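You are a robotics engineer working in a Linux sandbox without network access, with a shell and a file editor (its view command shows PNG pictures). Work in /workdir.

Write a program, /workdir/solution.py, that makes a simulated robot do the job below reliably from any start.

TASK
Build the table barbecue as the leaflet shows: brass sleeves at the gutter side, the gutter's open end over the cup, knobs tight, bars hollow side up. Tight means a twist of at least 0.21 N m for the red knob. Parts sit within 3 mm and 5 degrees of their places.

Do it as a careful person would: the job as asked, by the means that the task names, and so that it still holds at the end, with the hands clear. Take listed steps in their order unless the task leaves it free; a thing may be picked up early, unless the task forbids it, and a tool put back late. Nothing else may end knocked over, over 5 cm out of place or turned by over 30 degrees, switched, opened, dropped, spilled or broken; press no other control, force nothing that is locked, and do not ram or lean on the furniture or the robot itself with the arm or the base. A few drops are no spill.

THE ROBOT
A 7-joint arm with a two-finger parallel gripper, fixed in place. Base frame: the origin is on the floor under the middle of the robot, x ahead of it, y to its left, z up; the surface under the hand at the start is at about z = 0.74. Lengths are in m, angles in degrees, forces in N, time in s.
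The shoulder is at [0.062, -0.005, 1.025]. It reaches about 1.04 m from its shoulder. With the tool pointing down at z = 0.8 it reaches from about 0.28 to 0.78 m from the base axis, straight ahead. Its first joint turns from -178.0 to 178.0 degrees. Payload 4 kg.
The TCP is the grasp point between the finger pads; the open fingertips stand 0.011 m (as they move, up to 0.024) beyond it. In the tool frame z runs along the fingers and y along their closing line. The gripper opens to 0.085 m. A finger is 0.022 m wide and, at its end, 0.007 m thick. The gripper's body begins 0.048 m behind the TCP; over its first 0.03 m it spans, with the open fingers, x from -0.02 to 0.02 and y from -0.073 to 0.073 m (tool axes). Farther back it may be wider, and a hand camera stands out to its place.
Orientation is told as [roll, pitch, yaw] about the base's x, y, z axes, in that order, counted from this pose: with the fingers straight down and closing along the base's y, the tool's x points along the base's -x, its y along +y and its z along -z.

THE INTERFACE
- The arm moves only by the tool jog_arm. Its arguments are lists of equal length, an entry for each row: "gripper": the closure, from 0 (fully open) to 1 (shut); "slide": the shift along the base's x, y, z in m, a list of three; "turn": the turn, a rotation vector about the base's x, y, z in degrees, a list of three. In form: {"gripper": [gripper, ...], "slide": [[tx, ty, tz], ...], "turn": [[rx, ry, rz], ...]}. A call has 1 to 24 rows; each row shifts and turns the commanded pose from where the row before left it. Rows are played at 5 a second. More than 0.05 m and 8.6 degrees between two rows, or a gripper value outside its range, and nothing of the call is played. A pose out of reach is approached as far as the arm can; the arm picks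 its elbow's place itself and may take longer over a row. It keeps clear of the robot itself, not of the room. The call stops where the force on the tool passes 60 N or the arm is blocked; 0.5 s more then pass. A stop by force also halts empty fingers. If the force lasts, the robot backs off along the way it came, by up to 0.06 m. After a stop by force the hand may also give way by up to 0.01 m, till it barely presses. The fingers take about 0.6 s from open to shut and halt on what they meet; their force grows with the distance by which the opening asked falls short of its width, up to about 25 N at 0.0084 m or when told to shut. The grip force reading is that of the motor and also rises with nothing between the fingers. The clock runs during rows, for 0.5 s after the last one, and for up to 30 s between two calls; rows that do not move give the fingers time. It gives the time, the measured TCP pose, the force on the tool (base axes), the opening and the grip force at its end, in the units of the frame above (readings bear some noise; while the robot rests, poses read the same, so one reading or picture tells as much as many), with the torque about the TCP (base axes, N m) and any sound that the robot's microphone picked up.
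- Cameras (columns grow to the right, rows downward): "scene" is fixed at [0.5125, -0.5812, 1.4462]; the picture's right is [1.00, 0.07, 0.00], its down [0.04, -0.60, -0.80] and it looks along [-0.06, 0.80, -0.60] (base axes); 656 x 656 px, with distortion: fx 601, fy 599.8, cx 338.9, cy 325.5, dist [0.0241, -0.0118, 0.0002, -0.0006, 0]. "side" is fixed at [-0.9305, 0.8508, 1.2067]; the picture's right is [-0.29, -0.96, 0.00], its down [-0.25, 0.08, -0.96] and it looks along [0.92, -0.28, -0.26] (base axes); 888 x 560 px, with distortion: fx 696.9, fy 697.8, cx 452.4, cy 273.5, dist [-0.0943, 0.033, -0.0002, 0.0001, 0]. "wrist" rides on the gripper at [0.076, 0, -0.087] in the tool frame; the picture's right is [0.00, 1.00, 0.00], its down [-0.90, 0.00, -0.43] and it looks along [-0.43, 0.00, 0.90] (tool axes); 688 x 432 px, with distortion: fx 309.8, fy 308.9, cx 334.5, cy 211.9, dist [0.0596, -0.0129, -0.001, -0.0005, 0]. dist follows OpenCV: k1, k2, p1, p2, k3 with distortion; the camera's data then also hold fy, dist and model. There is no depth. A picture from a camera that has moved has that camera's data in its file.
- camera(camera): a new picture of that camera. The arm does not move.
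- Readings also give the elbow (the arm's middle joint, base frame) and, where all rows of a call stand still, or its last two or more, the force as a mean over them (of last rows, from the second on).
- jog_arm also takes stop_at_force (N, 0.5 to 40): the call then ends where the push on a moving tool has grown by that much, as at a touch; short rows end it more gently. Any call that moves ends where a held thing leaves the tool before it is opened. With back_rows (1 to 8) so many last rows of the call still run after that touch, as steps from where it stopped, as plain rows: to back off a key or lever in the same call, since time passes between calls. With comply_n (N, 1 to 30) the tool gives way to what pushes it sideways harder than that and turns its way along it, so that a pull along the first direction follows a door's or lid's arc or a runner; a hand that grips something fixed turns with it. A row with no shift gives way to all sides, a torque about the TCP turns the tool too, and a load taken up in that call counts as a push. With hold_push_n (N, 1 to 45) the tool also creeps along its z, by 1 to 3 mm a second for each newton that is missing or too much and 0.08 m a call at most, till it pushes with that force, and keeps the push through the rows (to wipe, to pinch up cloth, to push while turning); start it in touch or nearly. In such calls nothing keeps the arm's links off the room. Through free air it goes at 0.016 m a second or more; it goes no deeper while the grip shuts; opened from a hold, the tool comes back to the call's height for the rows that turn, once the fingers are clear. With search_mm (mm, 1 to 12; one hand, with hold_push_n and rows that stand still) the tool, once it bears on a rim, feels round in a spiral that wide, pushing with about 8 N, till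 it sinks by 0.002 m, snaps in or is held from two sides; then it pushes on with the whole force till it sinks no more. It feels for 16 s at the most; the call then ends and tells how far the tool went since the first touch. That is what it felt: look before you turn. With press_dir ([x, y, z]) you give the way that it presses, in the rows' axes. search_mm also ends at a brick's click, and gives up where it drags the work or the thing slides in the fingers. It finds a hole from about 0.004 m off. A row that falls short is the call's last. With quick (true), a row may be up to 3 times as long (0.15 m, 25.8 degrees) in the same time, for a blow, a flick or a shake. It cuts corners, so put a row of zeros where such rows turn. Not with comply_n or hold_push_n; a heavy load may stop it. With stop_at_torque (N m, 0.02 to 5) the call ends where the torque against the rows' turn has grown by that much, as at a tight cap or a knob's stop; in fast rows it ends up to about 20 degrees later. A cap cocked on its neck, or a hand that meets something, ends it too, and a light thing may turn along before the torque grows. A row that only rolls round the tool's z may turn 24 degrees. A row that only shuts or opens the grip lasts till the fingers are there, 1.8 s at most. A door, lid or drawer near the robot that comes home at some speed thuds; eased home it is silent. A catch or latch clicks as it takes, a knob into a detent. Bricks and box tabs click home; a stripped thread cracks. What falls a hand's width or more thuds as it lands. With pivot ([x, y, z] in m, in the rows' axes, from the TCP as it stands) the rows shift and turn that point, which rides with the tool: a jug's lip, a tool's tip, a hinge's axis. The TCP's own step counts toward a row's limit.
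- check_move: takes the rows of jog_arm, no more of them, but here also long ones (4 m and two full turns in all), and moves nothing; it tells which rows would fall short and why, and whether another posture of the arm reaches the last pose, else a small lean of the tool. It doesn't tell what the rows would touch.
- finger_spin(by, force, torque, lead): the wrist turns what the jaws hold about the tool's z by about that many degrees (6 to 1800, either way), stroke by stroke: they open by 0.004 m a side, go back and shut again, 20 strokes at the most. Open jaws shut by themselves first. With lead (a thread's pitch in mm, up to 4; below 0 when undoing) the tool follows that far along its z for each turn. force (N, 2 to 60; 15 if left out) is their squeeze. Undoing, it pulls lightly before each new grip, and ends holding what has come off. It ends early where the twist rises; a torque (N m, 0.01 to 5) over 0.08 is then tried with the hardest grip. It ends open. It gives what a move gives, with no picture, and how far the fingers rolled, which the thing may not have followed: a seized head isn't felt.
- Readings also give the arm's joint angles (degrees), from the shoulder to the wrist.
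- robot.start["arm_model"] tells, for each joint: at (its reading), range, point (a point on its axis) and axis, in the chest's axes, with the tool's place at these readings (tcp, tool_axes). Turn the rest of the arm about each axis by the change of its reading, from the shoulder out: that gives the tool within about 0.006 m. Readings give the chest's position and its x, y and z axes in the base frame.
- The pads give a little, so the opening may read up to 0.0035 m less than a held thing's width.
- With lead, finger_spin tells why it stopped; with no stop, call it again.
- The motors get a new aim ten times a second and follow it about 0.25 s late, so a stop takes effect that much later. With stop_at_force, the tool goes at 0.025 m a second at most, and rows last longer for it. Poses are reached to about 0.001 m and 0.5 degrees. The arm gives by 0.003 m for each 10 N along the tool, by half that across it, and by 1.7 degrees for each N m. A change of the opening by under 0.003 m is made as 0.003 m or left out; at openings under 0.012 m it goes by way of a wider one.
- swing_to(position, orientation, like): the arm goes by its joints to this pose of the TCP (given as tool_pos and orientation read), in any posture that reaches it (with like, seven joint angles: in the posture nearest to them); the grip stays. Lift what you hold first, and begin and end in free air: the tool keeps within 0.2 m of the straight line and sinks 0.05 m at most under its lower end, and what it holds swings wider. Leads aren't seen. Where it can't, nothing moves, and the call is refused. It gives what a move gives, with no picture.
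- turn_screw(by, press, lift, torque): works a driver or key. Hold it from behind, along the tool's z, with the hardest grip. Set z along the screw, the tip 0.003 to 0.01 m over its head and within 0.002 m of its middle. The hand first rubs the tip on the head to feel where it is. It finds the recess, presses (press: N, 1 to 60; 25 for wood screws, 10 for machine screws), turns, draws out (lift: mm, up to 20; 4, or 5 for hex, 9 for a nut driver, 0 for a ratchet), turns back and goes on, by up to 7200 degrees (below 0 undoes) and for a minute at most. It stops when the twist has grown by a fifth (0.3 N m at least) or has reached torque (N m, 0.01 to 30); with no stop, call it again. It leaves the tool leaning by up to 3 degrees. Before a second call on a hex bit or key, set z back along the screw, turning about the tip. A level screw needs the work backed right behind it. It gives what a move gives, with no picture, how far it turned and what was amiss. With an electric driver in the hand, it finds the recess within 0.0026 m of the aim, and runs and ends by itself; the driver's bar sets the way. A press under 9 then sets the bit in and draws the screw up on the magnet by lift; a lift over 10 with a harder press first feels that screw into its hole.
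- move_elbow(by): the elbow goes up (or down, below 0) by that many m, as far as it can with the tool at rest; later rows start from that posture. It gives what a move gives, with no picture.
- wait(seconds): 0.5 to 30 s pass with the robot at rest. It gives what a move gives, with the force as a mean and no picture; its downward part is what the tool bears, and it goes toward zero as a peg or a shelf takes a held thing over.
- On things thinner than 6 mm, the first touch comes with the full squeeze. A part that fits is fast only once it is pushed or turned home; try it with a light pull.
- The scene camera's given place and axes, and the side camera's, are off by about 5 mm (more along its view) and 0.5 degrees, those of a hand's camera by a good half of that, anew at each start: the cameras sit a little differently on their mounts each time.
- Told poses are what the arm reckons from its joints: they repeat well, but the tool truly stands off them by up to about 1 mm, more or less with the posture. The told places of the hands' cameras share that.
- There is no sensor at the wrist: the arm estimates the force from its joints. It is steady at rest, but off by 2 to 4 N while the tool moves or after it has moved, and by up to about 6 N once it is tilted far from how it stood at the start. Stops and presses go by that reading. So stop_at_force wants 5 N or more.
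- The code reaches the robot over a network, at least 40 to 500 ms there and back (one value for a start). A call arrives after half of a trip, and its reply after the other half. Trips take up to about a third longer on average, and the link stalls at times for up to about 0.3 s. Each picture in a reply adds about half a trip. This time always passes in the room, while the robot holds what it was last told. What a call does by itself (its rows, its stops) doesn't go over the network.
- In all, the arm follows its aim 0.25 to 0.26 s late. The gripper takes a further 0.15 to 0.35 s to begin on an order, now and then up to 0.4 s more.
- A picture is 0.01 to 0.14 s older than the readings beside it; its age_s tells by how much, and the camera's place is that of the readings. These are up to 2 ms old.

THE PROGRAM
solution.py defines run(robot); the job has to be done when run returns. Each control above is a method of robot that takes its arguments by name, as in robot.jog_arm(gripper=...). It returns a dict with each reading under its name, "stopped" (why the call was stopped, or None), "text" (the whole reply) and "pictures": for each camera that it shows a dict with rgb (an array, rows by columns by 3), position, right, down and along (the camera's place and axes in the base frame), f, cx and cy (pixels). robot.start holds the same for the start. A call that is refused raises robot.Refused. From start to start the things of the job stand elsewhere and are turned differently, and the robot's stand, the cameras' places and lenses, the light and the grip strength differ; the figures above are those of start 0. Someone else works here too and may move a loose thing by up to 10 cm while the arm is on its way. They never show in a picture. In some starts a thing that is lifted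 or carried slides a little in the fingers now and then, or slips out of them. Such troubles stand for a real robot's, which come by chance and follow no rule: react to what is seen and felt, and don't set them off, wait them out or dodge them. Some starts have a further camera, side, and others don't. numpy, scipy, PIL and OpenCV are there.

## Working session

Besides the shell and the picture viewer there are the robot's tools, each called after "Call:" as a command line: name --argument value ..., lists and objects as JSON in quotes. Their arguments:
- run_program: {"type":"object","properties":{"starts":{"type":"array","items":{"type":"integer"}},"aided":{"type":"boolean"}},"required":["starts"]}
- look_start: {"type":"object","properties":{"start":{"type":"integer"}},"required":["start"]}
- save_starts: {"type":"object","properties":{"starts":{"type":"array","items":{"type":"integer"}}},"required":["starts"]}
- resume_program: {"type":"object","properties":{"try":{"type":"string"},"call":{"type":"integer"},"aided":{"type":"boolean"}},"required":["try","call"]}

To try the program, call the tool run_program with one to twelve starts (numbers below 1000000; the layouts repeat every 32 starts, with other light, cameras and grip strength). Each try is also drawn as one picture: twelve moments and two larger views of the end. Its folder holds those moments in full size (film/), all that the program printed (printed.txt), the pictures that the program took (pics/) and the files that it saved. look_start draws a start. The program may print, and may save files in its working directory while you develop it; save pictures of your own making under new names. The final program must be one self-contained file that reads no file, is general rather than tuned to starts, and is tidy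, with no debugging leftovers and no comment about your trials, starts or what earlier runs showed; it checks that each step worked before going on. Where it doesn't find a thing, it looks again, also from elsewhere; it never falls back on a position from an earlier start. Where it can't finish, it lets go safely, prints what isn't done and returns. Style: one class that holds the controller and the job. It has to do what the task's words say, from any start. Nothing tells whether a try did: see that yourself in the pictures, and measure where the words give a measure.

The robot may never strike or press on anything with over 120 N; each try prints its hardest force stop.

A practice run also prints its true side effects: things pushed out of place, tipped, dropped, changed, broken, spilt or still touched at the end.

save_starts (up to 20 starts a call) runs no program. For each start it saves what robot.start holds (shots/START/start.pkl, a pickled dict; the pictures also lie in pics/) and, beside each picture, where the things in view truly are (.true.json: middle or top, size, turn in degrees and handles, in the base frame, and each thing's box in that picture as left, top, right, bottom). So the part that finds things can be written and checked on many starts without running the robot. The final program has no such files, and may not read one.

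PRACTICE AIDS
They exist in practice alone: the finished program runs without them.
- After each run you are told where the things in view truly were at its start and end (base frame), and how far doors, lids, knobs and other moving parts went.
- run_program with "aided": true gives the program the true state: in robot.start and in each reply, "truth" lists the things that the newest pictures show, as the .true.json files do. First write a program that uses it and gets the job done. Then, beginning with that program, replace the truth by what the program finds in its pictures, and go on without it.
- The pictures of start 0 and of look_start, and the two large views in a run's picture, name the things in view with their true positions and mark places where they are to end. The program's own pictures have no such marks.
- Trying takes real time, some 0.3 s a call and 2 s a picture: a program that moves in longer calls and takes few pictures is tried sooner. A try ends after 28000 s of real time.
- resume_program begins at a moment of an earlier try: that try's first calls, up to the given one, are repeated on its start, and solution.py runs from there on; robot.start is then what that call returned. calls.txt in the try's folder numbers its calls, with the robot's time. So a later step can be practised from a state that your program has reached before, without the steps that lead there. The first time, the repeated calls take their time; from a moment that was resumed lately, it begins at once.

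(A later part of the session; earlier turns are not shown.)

```bash
cd /workdir; cat src/70_handle.py src/80_knobs.py
```

```text
    # ------------------------------------------------------------------ taking and placing

    def recheck(self, part, view, slack, slide=0.0):
        """Fits a part anew where it was last seen. Returns the share of its edges that show, or 0 if it is gone."""
        others = self.things(but=part)
        standing = KINDS[part.kind].round and not self.tilt_of(part.kind, part.pose) and not self.held
        fit = self.fit_lying(part.kind, part.pose, [view], others, slack, (8, 5, 3, 2, 1.5), slide)
        ends = self.ends_match(part.kind, fit.pose, [view], others) if slide and not KINDS[part.kind].round else 0.0
        self.log('  recheck', fit.share, fit.seen, self.show(fit.pose, part.pose), ends)  # dev
        if fit.share < (0.48 if standing else 0.36) or fit.seen < 40 or ends < -4:
            return 0.0
        part.pose = fit.pose
        return fit.share

    def holding(self):
        return self.held is not None and abs(self.width - self.held.width) < 0.005

    def take(self, plan):
        """Grips a part as planned and lifts it. True if it is in the hand."""
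        part, width = plan.part, plan.width

        def tool_for(rise):
            return self.shifted(part.pose @ plan.way_round @ plan.grip, rise * UP)

        self.closure = 0.0
        share = self.travel(self.within_reach(tool_for(0.11))) and self.recheck(part, self.look(), 0.004, 0.012)
        if not share:
            return False
        self.set_opening(plan.span + 0.008)
        rise = (self.apply(part.pose, self.shapes[part.kind].skin)[:, 2].max() + 0.007
                - self.apply(tool_for(0), self.hand_shape(width).skin)[:, 2].min())
        if self.move(tool_for(rise), pace=0.025) or self.recheck(part, self.look(), 0.002) <= max(share - 0.22, 0):
            return False
        self.settle(tool_for(rise), 0.6 * MM)
        gap = self.lower(tool_for(0), 0.003 * plan.deep)
        self.log('  down', gap / MM, self.show(self.tool, tool_for(0)), self.state['force'])  # dev
        if gap > 0.003:
            return False
        self.set_opening(width - 0.012)
        self.log('  shut', self.width / MM, self.state['gripper_force'], self.state['force'])  # dev
        part.pose = part.pose @ plan.way_round
        grip = np.linalg.inv(plan.grip)
        self.held = Obj(part=part, grip=grip, width=width, pushed=False, lost_at=None)
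        if not self.holding():
            return False
        if KINDS[part.kind].round:
            self.recheck(part, self.look(), 0.002)
        grip[::2, 3] = (np.linalg.inv(self.tool) @ part.pose)[::2, 3]
        if self.rests_on_table(part):
            stop = self.rise(0.02, pace=0.01)
        else:
            stop = self.rise(0.04, pace=0.012, stop_at_force=14)
        self.log('  lifted', stop, self.width / MM, self.state['force'], self.state['ft_torque'])  # dev
        if plan.tipping and self.holding() and self.travel(plan.tipping.tool):
            self.set_opening(width + 0.005)
            self.set_opening(width - 0.015)
            self.log('NOTE tipped', self.width / MM)  # dev
            self.held.grip, self.held.width = np.linalg.inv(plan.tipping.grip), width - 0.002
        return not stop and self.holding()

    def push(self, plan):
        """Pushes or drags a part as planned. Returns the pose at which it should now be."""
        part, self.closure = plan.part, 0.0
        over = self.within_reach(self.shifted(part.pose @ plan.tools[0], 0.09 * UP))
        if not (self.travel(over) and self.recheck(part, self.look(), 0.004)):
            return part.pose
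        tools = part.pose @ plan.tools
        near = self.shifted(tools[0], 0.03 * UP)
        self.set_opening(plan.width)
        pushed = not self.move(near, pace=0.025) and self.settle(near, 0.6 * MM) and self.lower(tools[0], 0.0) < 0.003
        if pushed:
            offset = (self.aim - self.tool)[:3, 3] * (1, 1, 0) + (self.aim - tools[0])[2, 3] * UP
            if not plan.width:
                self.bear()
            manner = dict(stop_at_force=12) if plan.width else BEARING
            self.move(*[self.shifted(T, offset) for T in tools[1:]], pace=0.004, **manner)
            self.aim = self.tool.copy()
            self.log('NOTE pushed', self.state['stopped'], self.show(self.tool, tools[-1]), self.state['force'])  # dev
        self.rise(0.06, pace=0.015)
        return plan.end if pushed else part.pose

    def lower(self, goal, past):
        """Goes straight down till the tool is past (m) under a goal, or bears. Returns its height over the goal."""
        for _ in range(4):
            height = self.tool[2, 3]
            if height - goal[2, 3] < 0.5 * MM - past:
                break
            stop = self.move(self.shifted(self.aim, (goal[2, 3] - past - height) * UP), pace=0.003, stop_at_force=8)
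            if not stop or self.tool[2, 3] > height - 0.7 * MM or self.tool[2, 3] < goal[2, 3] + MM:
                break
        return self.tool[2, 3] - goal[2, 3]

    def see_held(self, view):
        """Checks how the part sits in the hand, and follows a slide. False if it is gone."""
        if not self.holding():
            return False
        kind, T = self.held.part.kind, view.tool @ self.held.grip
        sunk = 0.001 * np.array([0.1, 0.5, 4, 5, 5, 0] if KINDS[kind].round else [2, 0.4, 2, 5, 40, 4])
        reaches = (10, 6, 4, 3, 2)
        fit = max((self.fit_part(kind, self.shifted(T, -drop * UP), [view], sunk, (), reaches, 0.008)
                   for drop in (0, 0.004, 0.008)), key=lambda fit: fit.share)
        if KINDS[kind].round and self.held.pushed:
            pushed = self.fit_part(kind, fit.pose, [view], [0.002, 0.001, 0.002, 0.05, 0.1, 0], (), reaches)
            fit = pushed if pushed.share > fit.share + 0.12 else fit
        before, after = (self.project(view, self.apply(P, fit.local)) for P in (T, fit.pose))
        moved = np.linalg.norm(after - before, axis=1).mean() if fit.seen else 0.0
        self.log('  held', fit.share, fit.seen, self.show(fit.pose, T), 'px', moved, '' if KINDS[kind].round else self.ends_match(kind, fit.pose, [view]))  # dev
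        if fit.share > 0.35 and (self.held.pushed or (fit.pose - T)[2, 3] < 0.0025):
            seen = fit.pose if moved > 2.5 else self.shifted(T, min((fit.pose - T)[2, 3], 0.0) * UP)
            self.held.grip = np.linalg.inv(view.tool) @ seen
        return True

    def see_base(self, views, known):
        """The base's pose as it shows from here; None if it is not near its known one."""
        others = [part for part in self.parts if not (self.held and part is self.held.part)]
        if self.held:
            others.append(Obj(kind=self.held.part.kind, pose=views[-1].tool @ self.held.grip))
        free = [0.001, 0.001, 0.0005, 0.0005, 0.0005, 0.001]
        fit = self.fit(self.shapes['base'], known, views, free, others, (6, 4, 3, 2))
        self.log('  base', fit.share, fit.seen, self.show(fit.pose))  # dev
        return fit.pose if fit.share > 0.28 or fit.seen < 100 else None

    def tool_at(self, plan, base, rise):
        """The tool pose that has the held part rise (m) over its planned goal."""
        return self.shifted(base @ plan.goal, rise * UP) @ np.linalg.inv(self.held.grip)

    def bring(self, plan):
        """Carries the held part to just over its place. Returns the base's pose as seen there, or None."""
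        step, base = plan.step, self.base.pose
        over = self.within_reach(self.tool_at(plan, base, step.entry + 0.02))
        arrived = self.travel(over)
        if arrived and step.kind == 'knob' and step.listed and self.state['joint angles'][5] < 0:
            self.straighten()
            arrived = self.travel(over)
        if not arrived:
            return None
        for rise, tolerance in ((0.008, 1.0), (0.004, 0.3 * MM)):
            view = self.look()
            if not self.see_held(view):
                return None
            base = self.see_base([view], self.grounded(base)) if step.listed else base
            if base is None:
                self.log('NOTE bring no base')  # dev
                return None
            if not self.settle(self.tool_at(plan, base, step.entry + rise), tolerance, stop_at_force=15):
                self.log('NOTE bring', self.state['stopped'])  # dev
                return None
        self.log('  over', self.show(self.tool @ self.held.grip, base @ plan.goal), self.state['force'])  # dev
        return self.grounded(base)

    def bear(self, **options):
        """Lets the hand sink till it bears; with search_mm it feels round for a held part's post."""
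        self.play([self.aim] * 3, **BEARING, **options)
        self.log('  felt' if options else '  borne', self.state['force'], self.state['stopped'], [t for t in self.state['text'].split('\n') if 'went' in t])  # dev
        self.aim = self.tool.copy()

    def set_in(self, plan, base):
        """Sets the held part down from over its place. True if it went in."""
        step, rest, past = plan.step, 0.0, 0.0025
        if step.kind == 'knob' and step.listed:
            rest, past = THREAD_LENGTH - 0.0008, 0.0017
        elif step.kind == 'rail' and plan.roll > 5 * DEG:
            # A tipped rail would bind farther down the posts; let go here, it rights itself and slides down.
            tip = plan.roll
            rest, past = step.entry - ((9.3 * math.cos(tip) - 7.6) / math.sin(tip) + 9 * math.sin(tip)) * MM, 0.0

        def gap():
            self.log('  set', (self.tool - self.tool_at(plan, base, rest))[2, 3] / MM, self.show(self.tool @ self.held.grip, base @ plan.goal), self.state['force'], self.state['stopped'])  # dev
            return (self.tool - self.tool_at(plan, base, rest))[2, 3]

        self.lower(self.tool_at(plan, base, rest), past)
        self.held.pushed = gap() > 0.0018 and step.listed
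        if not (self.held.pushed and self.see_held(self.look())):
            return self.holding()
        self.bear()
        if step.kind in ON_POSTS and gap() > max(0.0018, step.entry - rest - 0.006):
            self.bear(search_mm=3.5)
        if gap() > 0.006:
            self.lower(self.tool_at(plan, base, rest), past)
            if gap() > 0.0028:
                self.bear()
        return self.holding() and gap() < 0.0028

    def put(self, plan):
        """Brings the held part to its place and sets it in. True if it went in."""
        for _ in range(3):
            base = self.bring(plan)
            if base is None:
                return False
            if self.set_in(plan, base):
                return True
            if not self.holding():
                return False
            self.move(self.tool_at(plan, base, plan.step.entry + 0.012), pace=0.01)
        return False

    def put_aside(self):
        """Puts the held part down on a free piece of the table. True if it stands there."""
        part, grip = self.held.part, np.linalg.inv(self.held.grip)
        for _, spot in zip(range(60), self.free_spots(part)):
            cost, goal, _ = self.best_release(spot, grip, self.things(but=part))
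            if cost < math.inf:
                part.pose = goal
                return self.put(Obj(step=spot, roll=0.0, goal=np.linalg.inv(self.base.pose) @ goal))
        return False

    def let_go(self, spare=0.006):
        """Opens a little, and draws the hand up and away."""
        if self.held:
            self.set_opening(min(max(self.width, self.held.width) + spare, FULL_OPENING))
        self.held = None
        self.rise(0.035, pace=0.015)
        self.rise(0.065)
        self.set_opening(FULL_OPENING)

    def let_fall(self):
        """Lets go of a part that stands on its edge, drawing the lower finger out level from under it."""
        end = self.drawn_out(self.aim)
        for spare in np.arange(1, 7) * 0.004:
            self.set_opening(self.held.width + spare)
            self.rise(0.002 * abs(end[2, 1]))
        self.held = None
        self.move(end, pace=0.005)
        self.let_go()
        self.straighten()

    def misfit(self, part, local, views):
        """How far a part is from a pose of the base's frame, as a share of what is allowed; inf if it does not show."""
        base, others = self.see_base(views, self.base.pose), self.things(but=part)
        if base is None:
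            return math.inf
        want = base @ local
        fit = self.fit_part(part.kind, want, views, [0.002, 0.002, 0.001, 0.02, 0.01, 0.01], others, slide=0.01)
        self.log('  placed', fit.share, fit.seen, self.show(fit.pose, want), '' if KINDS[part.kind].round else self.ends_match(part.kind, fit.pose, views, others))  # dev
        if fit.share < 0.42 or fit.seen < 30:
            return math.inf
        part.pose = fit.pose
        if part.kind == 'gutter' and self.angle_between(self.gutter_way(fit.pose, views, others), fit.pose) > 90:
            part.pose = fit.pose @ self.pose(yaw=math.pi)
        return max(np.linalg.norm((part.pose - want)[:3, 3]) / (3 * MM), self.angle_between(part.pose, want) / 5)

    def inspect(self, part, local):
        """Like misfit; where one picture leaves doubt, it looks from three sides."""
        part.pose = self.base.pose @ local
        misfit = self.misfit(part, local, [self.look()])
        if misfit > 0.6:
            part.pose = self.base.pose @ local
            views = self.views_of(part.pose[:3, 3])
            self.follow_base(views)
            misfit = self.misfit(part, local, views)
        return misfit

    # ------------------------------------------------------------------ knobs

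    def turn_about(self, foot, angle, sink=0.0):
        """Turns the hand clockwise about the upright through a point, sinking by sink (m); the grip moves first.

        Returns how far (rad) it came.
        """
        n, start = max(1, math.ceil(abs(angle) / (8.4 * DEG))), self.tool
        about = self.pose(foot + (self.aim - self.tool)[:3, 3])
        local = np.linalg.inv(about) @ self.aim
        stop = self.play([about @ self.pose(-t * sink * UP, -t * angle) @ local for t in np.arange(n + 1) / n])
        return angle + wrap(self.yaw_of(start @ np.linalg.inv(self.tool)) - angle) if stop else angle

    def start_thread(self, plan):
        """Gives the held knob its first stroke. Returns how far (rad) it has yet to go."""
        seat = (self.base.pose @ plan.goal)[:3, 3]
        _, _, length = self.stroke(seat + THREAD_LENGTH * UP, plan.grip, self.things(but=plan.part))
        length = self.turn_about((self.tool @ self.held.grip)[:3, 3], length, THREAD_LEAD * length + 0.5 * MM)
        self.log('  first stroke', length / DEG, self.show(self.tool @ self.held.grip, self.base.pose @ plan.step.local), self.state['force'], self.state['stopped'])  # dev
        return THREAD_LENGTH / THREAD_LEAD - length

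    def see_knob(self, part, seat):
        """Fits a knob on its post, with its height over the seat; None if it does not show."""
        view, free, others = self.look(), [0.001, 0.001, 0.002, 0.005, 0.005], self.things(but=part)
        fit = max((self.fit_part('knob', self.pose(seat + z * UP), [view], free, others) for z in (0, 0.004, 0.008)),
                  key=lambda fit: fit.share)
        fit.height = fit.pose[2, 3] - seat[2]
        self.log('  knob', fit.share, self.show(fit.pose, self.pose(seat)), 'ridge %.1f' % (fit.ridge % RIDGE / DEG))  # dev
        return fit if fit.share > 0.33 else None

    def try_knob(self, seat, squeeze, ridges):
        """Turns the fingers over some of a knob's ridges, then on in steps. Returns the twist and the grip force."""
        self.closure = 1 - squeeze / FULL_OPENING
        self.turn_about(seat, ridges * RIDGE)
        twists, forces = [], []
        for _ in range(7):
            self.turn_about(seat, RIDGE / 5)
            twists.append(self.state['ft_torque'][2])
            forces.append(self.state['gripper_force'])
        self.set_opening(KNOB_ROOM)
        self.log('    twist', '%.2f' % (max(twists) - self.state['ft_torque'][2]), self.state['ft_torque'][2], np.round(twists, 2), squeeze / MM, np.round(forces), np.round(self.state['joint angles']))  # dev
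        return max(twists) - self.state['ft_torque'][2], np.mean(forces)

    def tighten(self, part, step, left):
        """Screws a started knob home by about left (rad). True if it stays still under a twist over the one asked.

        The squeeze is kept moderate, so that the fingers ride over the ridges before the thread takes harm.
        """
        things, seat = self.things(but=part), (self.base.pose @ step.local)[:3, 3]
        seat[:2] = (seat[:2] + part.pose[:2, 3]) / 2
        grips = [self.grip_pose('knob', pitch * DEG) for pitch in range(0, 46, 5)]
        (cost, start, room), grip = min(((self.stroke(seat, grip, things), grip) for grip in grips),
                                        key=lambda entry: entry[0][0])

        def foot():
            return seat + max(left, 0) * THREAD_LEAD * UP

        self.straighten()
        self.closure = 1 - KNOB_ROOM / FULL_OPENING
        if cost == math.inf or not self.travel(self.within_reach(self.pose(foot() + 0.025 * UP, start) @ grip)):
            return False
        squeeze, force, ridge, twists = 0.0215, KNOB_GRIP, None, []
        for _ in range(2 * int(left / room) + 24):
            self.settle(self.pose(foot(), start) @ grip, 0.8 * MM)
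            if left > 0:
                angle = min(room, left + RIDGE)
                self.closure = 1 - squeeze / FULL_OPENING
                left -= self.turn_about(foot(), angle, THREAD_LEAD * min(angle, left))
                self.log('    stroke %.0f w %.1f' % (angle / DEG, self.width / MM), self.show(self.tool @ np.linalg.inv(grip), self.pose(foot())), self.state['force'], self.state['ft_torque'], '%.0f' % (left / DEG), self.state['stopped'])  # dev
                force += 0.3 * (self.state['gripper_force'] - force)
            else:
                seen = self.see_knob(part, seat)
                if seen is None or seen.height > 0.007:
                    return False
                if seen.height > 0.003:
                    left, ridge = (seen.height - MM) / THREAD_LEAD, None
                    continue
                if ridge is None or abs(wrap((seen.ridge - ridge) * 12)) > 12 * 4 * DEG:
                    twists = []
                elif len(twists) > 1 and np.mean(twists) > 1.25 * TIGHT or len(twists) > 4:
                    return np.mean(twists) > TIGHT
                ridge, lost = seen.ridge, (start - seen.ridge) % RIDGE
                self.turn_about(seat, lost)
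                wanted = KNOB_GRIP + 2.5 * max(len(twists) - 1, 0)
                squeeze = max(squeeze + 0.18 * MM * (force - wanted), 0.016)
                twist, force = self.try_knob(seat, squeeze, 2 if room - lost > 3.4 * RIDGE else 1)
                twists.append(twist)
            self.closure = 1 - KNOB_ROOM / FULL_OPENING
            self.turn_about(foot(), wrap(self.yaw_of(self.tool @ np.linalg.inv(grip)) - start + room / 2) - room / 2)
        return False
```

```bash
cd /workdir; cat src/90_job.py; grep -n -B6 "FAILED 36\|FAILED 85" runs/046_start186/log.txt | cut -c1-200 | head -80
```

```text
    # ------------------------------------------------------------------ the job

    def install(self, step):
        """Does one step of the leaflet. True if its part is in place."""
        self.failed_grips = []
        for tries in range(12):
            plan = self.choose(step)
            if plan is None:
                self.log('NO PLAN', step.kind)  # dev
                if tries > 2:
                    break
                self.look_again()
                continue
            part = plan.part
            self.straighten()
            if plan.grip is None:
                self.log('NOTE push', step.kind, plan.cost, self.show(part.pose), self.show(plan.end))  # dev
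                self.search(part, self.push(plan), step)
                self.tell(part.kind)  # dev
                continue
            self.log('STEP', step.kind, self.show(plan.goal, np.eye(4)), 'pitch', plan.pitch, 'roll', round(plan.roll / DEG), 'cost', plan.cost, 'from', self.show(part.pose))  # dev
            gripping = part.pose @ plan.way_round @ plan.grip
            taken = self.take(plan)
            if not taken:
                self.failed_grips.append(gripping)
            if taken and self.put(plan):
                if self.finish(plan, 0.85 if tries < 3 else 1.0):
                    return True
                continue
            self.log('FAILED', self.width / MM, self.state['stopped'], 'held at', self.held and self.show(self.tool @ self.held.grip))  # dev
            aside = taken and self.holding() and self.put_aside()
            last = part.pose
            if self.held:
                last = (self.tool if self.held.lost_at is None else self.held.lost_at) @ self.held.grip
            self.let_go()
            self.tell(part.kind)  # dev
            place = self.base.pose @ step.local
            if aside:
                self.follow_base(self.views_of(place[:3, 3]))
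            elif self.search(part, last, step) and self.near(part.pose, place, 0.004, 181) and step.kind != 'knob':
                if self.inspect(part, step.local) < 0.85:
                    part.pose, part.place = self.base.pose @ step.local, step
                    return True
        return False

    def finish(self, plan, allowed):
        """Lets go of a part that went in, tightens a knob, and checks the outcome. True if the step is done."""
        part, step = plan.part, plan.step
        if not step.listed:
            part.pose = self.base.pose @ step.local
            if self.rests_on_table(part):
                self.let_go()
            else:
                self.let_fall()
                self.search(part, self.grounded(part.pose), step)
            return False
        screwed = step.kind == 'knob'
        left = self.start_thread(plan) if screwed else 0.0
        self.let_go(0.006 + 0.04 * math.sin(plan.roll))
        misfit = self.inspect(part, self.shifted(step.local, left * THREAD_LEAD * UP))
        if screwed and misfit < 1.5:
            step.slack = not self.tighten(part, step, left)
            self.log('  tight', not step.slack)  # dev
            self.let_go()
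            misfit = self.inspect(part, step.local)
        if misfit < allowed:
            part.pose, part.place = self.base.pose @ step.local, step
        elif misfit > 2:
            self.search(part, part.pose, step)
        if misfit >= allowed: self.log('NOTE misfit', misfit); self.tell(part.kind)  # dev
        return misfit < allowed

    def final_check(self):
        """Looks the barbecue over, and counts a part as loose again that has left its place."""
        views = self.views_of(self.base.pose[:3, 3] + 0.06 * UP)
        self.follow_base(views)
        for part in [part for part in self.parts if part.place and part.kind in ('cup', 'gutter', 'bar')]:
            step = part.place
            if self.misfit(part, step.local, views) > 1:
                self.look_at((self.base.pose @ step.local)[:3, 3], 0.2)
                if self.inspect(part, step.local) > 1.2:
                    part.place = None
                    self.search(part, part.pose, step)
                    continue
            part.pose = self.base.pose @ step.local

    def open_steps(self):
        return [step for step in self.steps if not any(part.place is step for part in self.parts)]

    def build(self):
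        """Does the leaflet's steps in their order, as far as it gets."""
        if not self.survey():
            return
        for _ in range(2):
            for step in self.open_steps():
                done = self.install(step)
                self.after(step, done)  # dev
                if not done:
                    return
            self.final_check()
            if not self.open_steps():
                return

    def withdraw(self):
        """Puts down what it holds, and takes the hand clear."""
        if self.holding():
            self.put_aside()
        if self.held:
            self.let_go()
        self.closure = 0.0
        self.rise(max(TABLE + 0.28 - self.tool[2, 3], 0.0))

    def run(self):
        for stage in (self.build, self.withdraw):
            try:
                stage()
            except (self.robot.Refused, ValueError) as error:
                print('The work was broken off:', error)
        if self.base is None:
            print('Not done: the base of the barbecue was not found.')
        for step in self.open_steps() if self.base else []:
            print('Not done: step %d, the %s is not in its place.' % (step.number, step.kind))
        for step in self.steps:
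            if step.slack:
                print('Not done: step %d, the knob could not be proved tight.' % step.number)
163- 250.1     fallen knob ['0.41 0.00', '0.42 0.00', '0.35 0.20', '0.49 0.64', '0.38 0.04']
164- 250.1     knob 0.410 0.489 444 [-222.3 -19.4 13.6 | 150.54 90.00 0.00]
165- 250.1 rescan {}
166- 250.1 STEP knob [-100.0 -250.0 0.0 | 0.00 0.00 26.37] pitch 55 roll 0 cost 2.135 from [-222.3 -19.4 13.6 | 150.54 90.00 0.00]
167- 269.4   recheck 0.429 135 [0.0 -0.6 0.9 | -0.83 0.00 0.00] 0.000
168- 272.7   recheck 0.323 108 [0.0 -0.2 0.5 | 2.22 -0.00 0.00] 0.000
169: 272.7 FAILED 36.400 None held at None
--
189- 328.3   over [-5.5 -0.2 -0.3 | 0.01 0.20 -0.09] [0.4, -0.7, 0.7]
190- 329.6   set 0.467 [-0.5 -0.0 0.2 | -0.09 0.20 -0.09] [-0.3, -2.0, 7.1] None
191- 340.7 NOTE straightened [ 11.  44. -51. 101.  18.  46.  68.] [53. 12. -3. 88.  0. 80. 68.] None
192- 340.7 STEP knob [-100.0 -250.0 0.0 | 0.00 0.00 26.37] pitch 55 roll 0 cost 0.371 from [-114.3 -249.1 13.6 | 3.63 90.00 0.00]
193- 348.0   recheck 0.494 149 [0.0 -0.7 0.7 | -2.49 0.00 0.00] 0.000
194- 351.4   recheck 0.333 138 [0.0 -0.3 0.5 | 0.08 0.00 -0.00] 0.000
195: 351.4 FAILED 36.000 None held at None
--
248- 397.0     cup 0.523 0.150 203 [-569.4 -300.0 17.5 | 111.28 90.00 0.00]
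249- 397.0     fallen cup ['0.07 0.00', '0.07 0.00', '0.13 0.00']
250- 397.0     cup 0.467 0.129 308 [256.3 152.8 17.5 | 10.64 90.00 0.00]
251- 397.0 rescan {}
252- 397.0 STEP knob [-135.0 80.0 98.0 | 0.00 0.00 149.16] pitch (30, 0, 0, 0) roll 0 cost 1.410 from [-101.9 -249.3 0.0 | 0.00 0.00 0.00]
253- 432.5   recheck 0.312 77 [-1.7 0.8 -0.0 | 0.00 -0.00 -0.00] 0.000
254: 432.5 FAILED 85.200 None held at None
--
330- 489.9     black sleeve 0.602 0.318 221 [272.3 196.8 10.4 | -84.57 90.00 0.00]
331- 489.9     fallen black sleeve ['0.12 0.00', '0.12 0.00', '0.29 0.00']
332- 489.9     black sleeve 0.586 0.289 211 [248.6 184.6 10.4 | 6.34 90.00 0.00]
333- 489.9 rescan {}
334- 489.9 STEP knob [-135.0 80.0 98.0 | 0.00 0.00 149.16] pitch (30, 0, 0, 0) roll 0 cost 1.418 from [-101.3 -249.2 -0.0 | -0.00 0.00 -0.00]
335- 526.8   recheck 0.416 74 [-3.0 0.2 0.0 | 0.00 -0.00 0.00] 0.000
336: 526.8 FAILED 85.200 None held at None
--
346- 541.5     knob 0.435 0.337 298 [-101.7 -249.5 -0.0 | -0.00 0.00 -0.00]
347- 541.5     fallen knob ['0.60 0.00', '0.59 0.00', '0.32 0.00', '0.28 0.02', '0.31 0.01']
348- 541.5     knob 0.314 0.600 387 [18.3 -252.9 -0.0 | 0.00 0.00 0.00]
349- 541.5 rescan {}
350- 541.5 STEP knob [-135.0 80.0 98.0 | 0.00 0.00 149.16] pitch (30, 0, 0, 0) roll 0 cost 1.426 from [-101.7 -249.5 -0.0 | -0.00 0.00 -0.00]
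351- 559.7   recheck 0.276 75 [-2.2 0.7 0.0 | 0.00 0.00 -0.00] 0.000
352: 559.7 FAILED 85.200 None held at None
--
363- 573.0     fallen knob ['0.59 0.00', '0.59 0.00', '0.34 0.00', '0.27 0.02', '0.31 0.01']
364- 573.0     knob 0.317 0.589 386 [18.2 -252.9 -0.0 | 0.00 0.00 -0.00]
365- 573.0 rescan {}
366- 593.8 NOTE straightened [ 92.  34.  62.  93. -33.  70. -28.] [ 51.  12.  -4.  88.   1.  80. -28.] None
367- 593.8 STEP knob [-135.0 80.0 98.0 | 0.00 0.00 149.16] pitch (30, 0, 0, 0) roll 0 cost 1.435 from [-100.9 -249.1 -0.0 | 0.00 0.00 0.00]
368- 597.5   recheck 0.428 74 [-3.6 -0.2 -0.0 | 0.00 0.00 -0.00] 0.000
369: 597.5 FAILED 85.200 None held at None
--
454- 703.8   held 0.539 157 [0.0 0.4 0.6 | -0.06 0.05 0.00] px 1.628 
455- 707.5   over [-6.1 0.7 0.7 | 0.38 0.10 0.00] [-0.2, -0.8, 0.2]
456- 709.1   set 0.081 [-0.1 0.7 -0.0 | 0.38 0.10 0.00] [0.2, -1.0, 1.4] stopped in row 3: the force on the tool changed by as much as was asked; the commanded pose now lies on the row's line, as far 
457- 714.3 STEP knob [-100.0 -250.0 0.0 | 0.00 0.00 26.37] pitch 55 roll 0 cost 0.370 from [-114.3 -274.3 13.6 | 2.99 90.00 0.00]
458- 721.9   recheck 0.478 150 [0.0 0.0 1.2 | -0.27 0.00 0.00] 0.000
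459- 725.2   recheck 0.328 138 [0.0 -0.7 0.4 | -1.56 0.00 0.00] 0.000
460: 725.2 FAILED 36.400 None held at None
--
467- 740.5     fallen knob ['0.33 0.00', '0.35 0.00', '0.34 0.00', '0.36 0.01', '0.28 0.37']
468- 740.5     knob 0.407 0.353 320 [-100.7 -273.6 -0.0 | -0.00 0.00 0.00]
469- 740.5 rescan {}
470- 740.5 STEP knob [-135.0 80.0 98.0 | 0.00 0.00 149.16] pitch (30, 0, 0, 0) roll 0 cost 1.403 from [-100.7 -273.6 -0.0 | -0.00 0.00 0.00]
471- 753.7   recheck 0.487 76 [-2.7 -0.0 0.0 | 0.00 0.00 0.00] 0.000
472- 757.3   recheck 0.380 70 [0.9 0.0 0.0 | 0.00 0.00 0.00] 0.000
473: 757.3 FAILED 36.400 None held at None
```

```bash
cd /workdir; cat dev/pv.py; grep -v "^ *[0-9.]* \{5,\}" runs/046_start186/log.txt | sed -n 1,200p | cut -c1-170 | awk '$1>240 && $1<480'; python dev/pv.py 046_start186 268 273 347 352 431 433
```

```text
import sys,re,os
from PIL import Image
# pv.py run t0 t1 [run t0 t1 ...]: wrist pictures between two times
a=sys.argv[1:]; rows=[]
for run,t0,t1 in zip(a[::3],a[1::3],a[2::3]):
    d='/workdir/runs/'+run
    calls=[l.split() for l in open(d+'/calls.txt')]
    cams=[c for c in calls if c[3]=='camera']
    pics=sorted([f for f in os.listdir(d+'/pics') if f.endswith('png') and not f.startswith('000')],key=lambda f:int(f.split('_')[0]))
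    assert len(pics)==len(cams),(len(pics),len(cams))
    sel=[p for p,c in zip(pics,cams) if float(t0)<=float(c[1])<=float(t1) and 'wrist' in p][:3]
    print(run,sel); rows.append([Image.open(d+'/pics/'+p).resize((516,324)) for p in sel])
W=Image.new('RGB',(516*3,324*len(rows)))
for j,r in enumerate(rows):
    for i,m in enumerate(r): W.paste(m,(516*i,324*j))
W.save('/tmp/a.png')
 250.1    askew -25.787 0.223 288 [-231.3 -21.9 1.1 | 4.10 -1.83 -59.87]
 250.1    askew -7.136 0.345 286 [-234.2 -27.3 -1.3 | 0.25 8.23 44.69]
 250.1    askew -0.265 0.346 280 [-234.8 -27.0 -3.4 | 1.65 5.52 45.12]
 250.1    askew -0.178 0.368 277 [-234.4 -26.8 -3.1 | 1.60 4.03 45.29]
 250.1 rescan {}
 250.1 STEP knob [-100.0 -250.0 0.0 | 0.00 0.00 26.37] pitch 55 roll 0 cost 2.135 from [-222.3 -19.4 13.6 | 150.54 90.00 0.00]
 269.4   recheck 0.429 135 [0.0 -0.6 0.9 | -0.83 0.00 0.00] 0.000
 272.7   recheck 0.323 108 [0.0 -0.2 0.5 | 2.22 -0.00 0.00] 0.000
 272.7 FAILED 36.400 None held at None
 276.7 NOTE truth []
 288.7    askew -21.812 0.289 273 [-230.1 -26.7 -1.2 | -0.62 2.36 44.88]
 288.7    askew -9.769 0.323 309 [-234.6 -27.7 -1.9 | 0.30 11.24 44.81]
 288.7    askew 0.624 0.370 275 [-234.3 -26.8 -4.6 | 0.93 4.53 45.33]
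 288.7    askew 9.936 0.383 281 [-235.3 -26.8 -5.6 | 4.11 4.92 45.18]
 288.7 rescan {}
 288.7 STEP knob [-114.3 -249.1 13.6 | 3.63 90.00 0.00] pitch 20 roll 0 cost 1.915 from [-223.4 -17.6 13.6 | 148.26 90.00 0.00]
 302.9   recheck 0.455 160 [-0.0 -0.2 -0.3 | 0.29 -0.00 -0.00] 0.000
 306.1   recheck 0.398 161 [0.0 0.6 0.1 | 0.79 0.00 -0.00] 0.000
 312.5   down -0.928 [-0.5 0.4 0.8 | -0.35 0.30 0.13] [1.5, -1.6, 0.8]
 313.8   shut 26.000 23.500 [1.5, -1.6, 0.9]
 313.8   recheck 0.361 144 [0.0 -0.9 0.1 | -1.06 0.00 0.00] 0.000
 315.1   lifted None 26.000 [1.2, -0.7, -1.2] [0.29, 0.0, -0.17]
 320.7   held 0.501 141 [-0.0 0.4 -0.1 | 0.01 0.02 -0.00] px 1.023 
 324.6   held 0.458 141 [0.0 0.3 -0.1 | -0.01 0.02 -0.00] px 0.719 
 328.3   over [-5.5 -0.2 -0.3 | 0.01 0.20 -0.09] [0.4, -0.7, 0.7]
 329.6   set 0.467 [-0.5 -0.0 0.2 | -0.09 0.20 -0.09] [-0.3, -2.0, 7.1] None
 340.7 NOTE straightened [ 11.  44. -51. 101.  18.  46.  68.] [53. 12. -3. 88.  0. 80. 68.] None
 340.7 STEP knob [-100.0 -250.0 0.0 | 0.00 0.00 26.37] pitch 55 roll 0 cost 0.371 from [-114.3 -249.1 13.6 | 3.63 90.00 0.00]
 348.0   recheck 0.494 149 [0.0 -0.7 0.7 | -2.49 0.00 0.00] 0.000
 351.4   recheck 0.333 138 [0.0 -0.3 0.5 | 0.08 0.00 -0.00] 0.000
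 351.4 FAILED 36.000 None held at None
 355.5 NOTE truth []
 366.6    askew -3.687 0.359 283 [-108.5 -250.7 -7.9 | 2.02 4.45 104.60]
 366.6    askew -3.687 0.359 283 [-108.5 -250.7 -7.9 | 2.02 4.45 104.60]
 366.6    askew 33.095 0.667 289 [126.4 -257.9 1.2 | 0.74 0.76 44.82]
 366.6    askew -7.272 0.351 298 [-100.7 -249.8 -0.3 | -2.05 0.07 45.00]
 366.6 rescan {'gutter': 1}
 397.0    gutter way [np.float64(34.2), np.float64(15.7)]
 397.0 rescan {}
 397.0 STEP knob [-135.0 80.0 98.0 | 0.00 0.00 149.16] pitch (30, 0, 0, 0) roll 0 cost 1.410 from [-101.9 -249.3 0.0 | 0.00 0.00 0.00]
 432.5   recheck 0.312 77 [-1.7 0.8 -0.0 | 0.00 -0.00 -0.00] 0.000
 432.5 FAILED 85.200 None held at None
 435.9 NOTE truth []
 446.0    askew -12.034 0.319 331 [-105.8 -249.1 -2.0 | 9.09 6.44 45.33]
 446.0    askew 0.506 0.334 290 [-102.5 -250.0 -1.3 | 0.71 4.20 44.92]
 446.0    askew 29.156 0.631 285 [127.0 -258.1 0.6 | 0.41 0.76 44.77]
 446.0    askew -4.530 0.342 303 [-102.6 -249.6 -1.7 | -0.07 3.20 -0.07]
 446.0 rescan {'knob': 1}
046_start186 ['155_wrist.png', '158_wrist.png']Traceback (most recent call last):
  File "/workdir/dev/pv.py", line 7, in <module>
    calls=[l.split() for l in open(d+'/calls.txt')]
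                              ~~~~^^^^^^^^^^^^^^^^
FileNotFoundError: [Errno 2] No such file or directory: '/workdir/runs/347/calls.txt'
```

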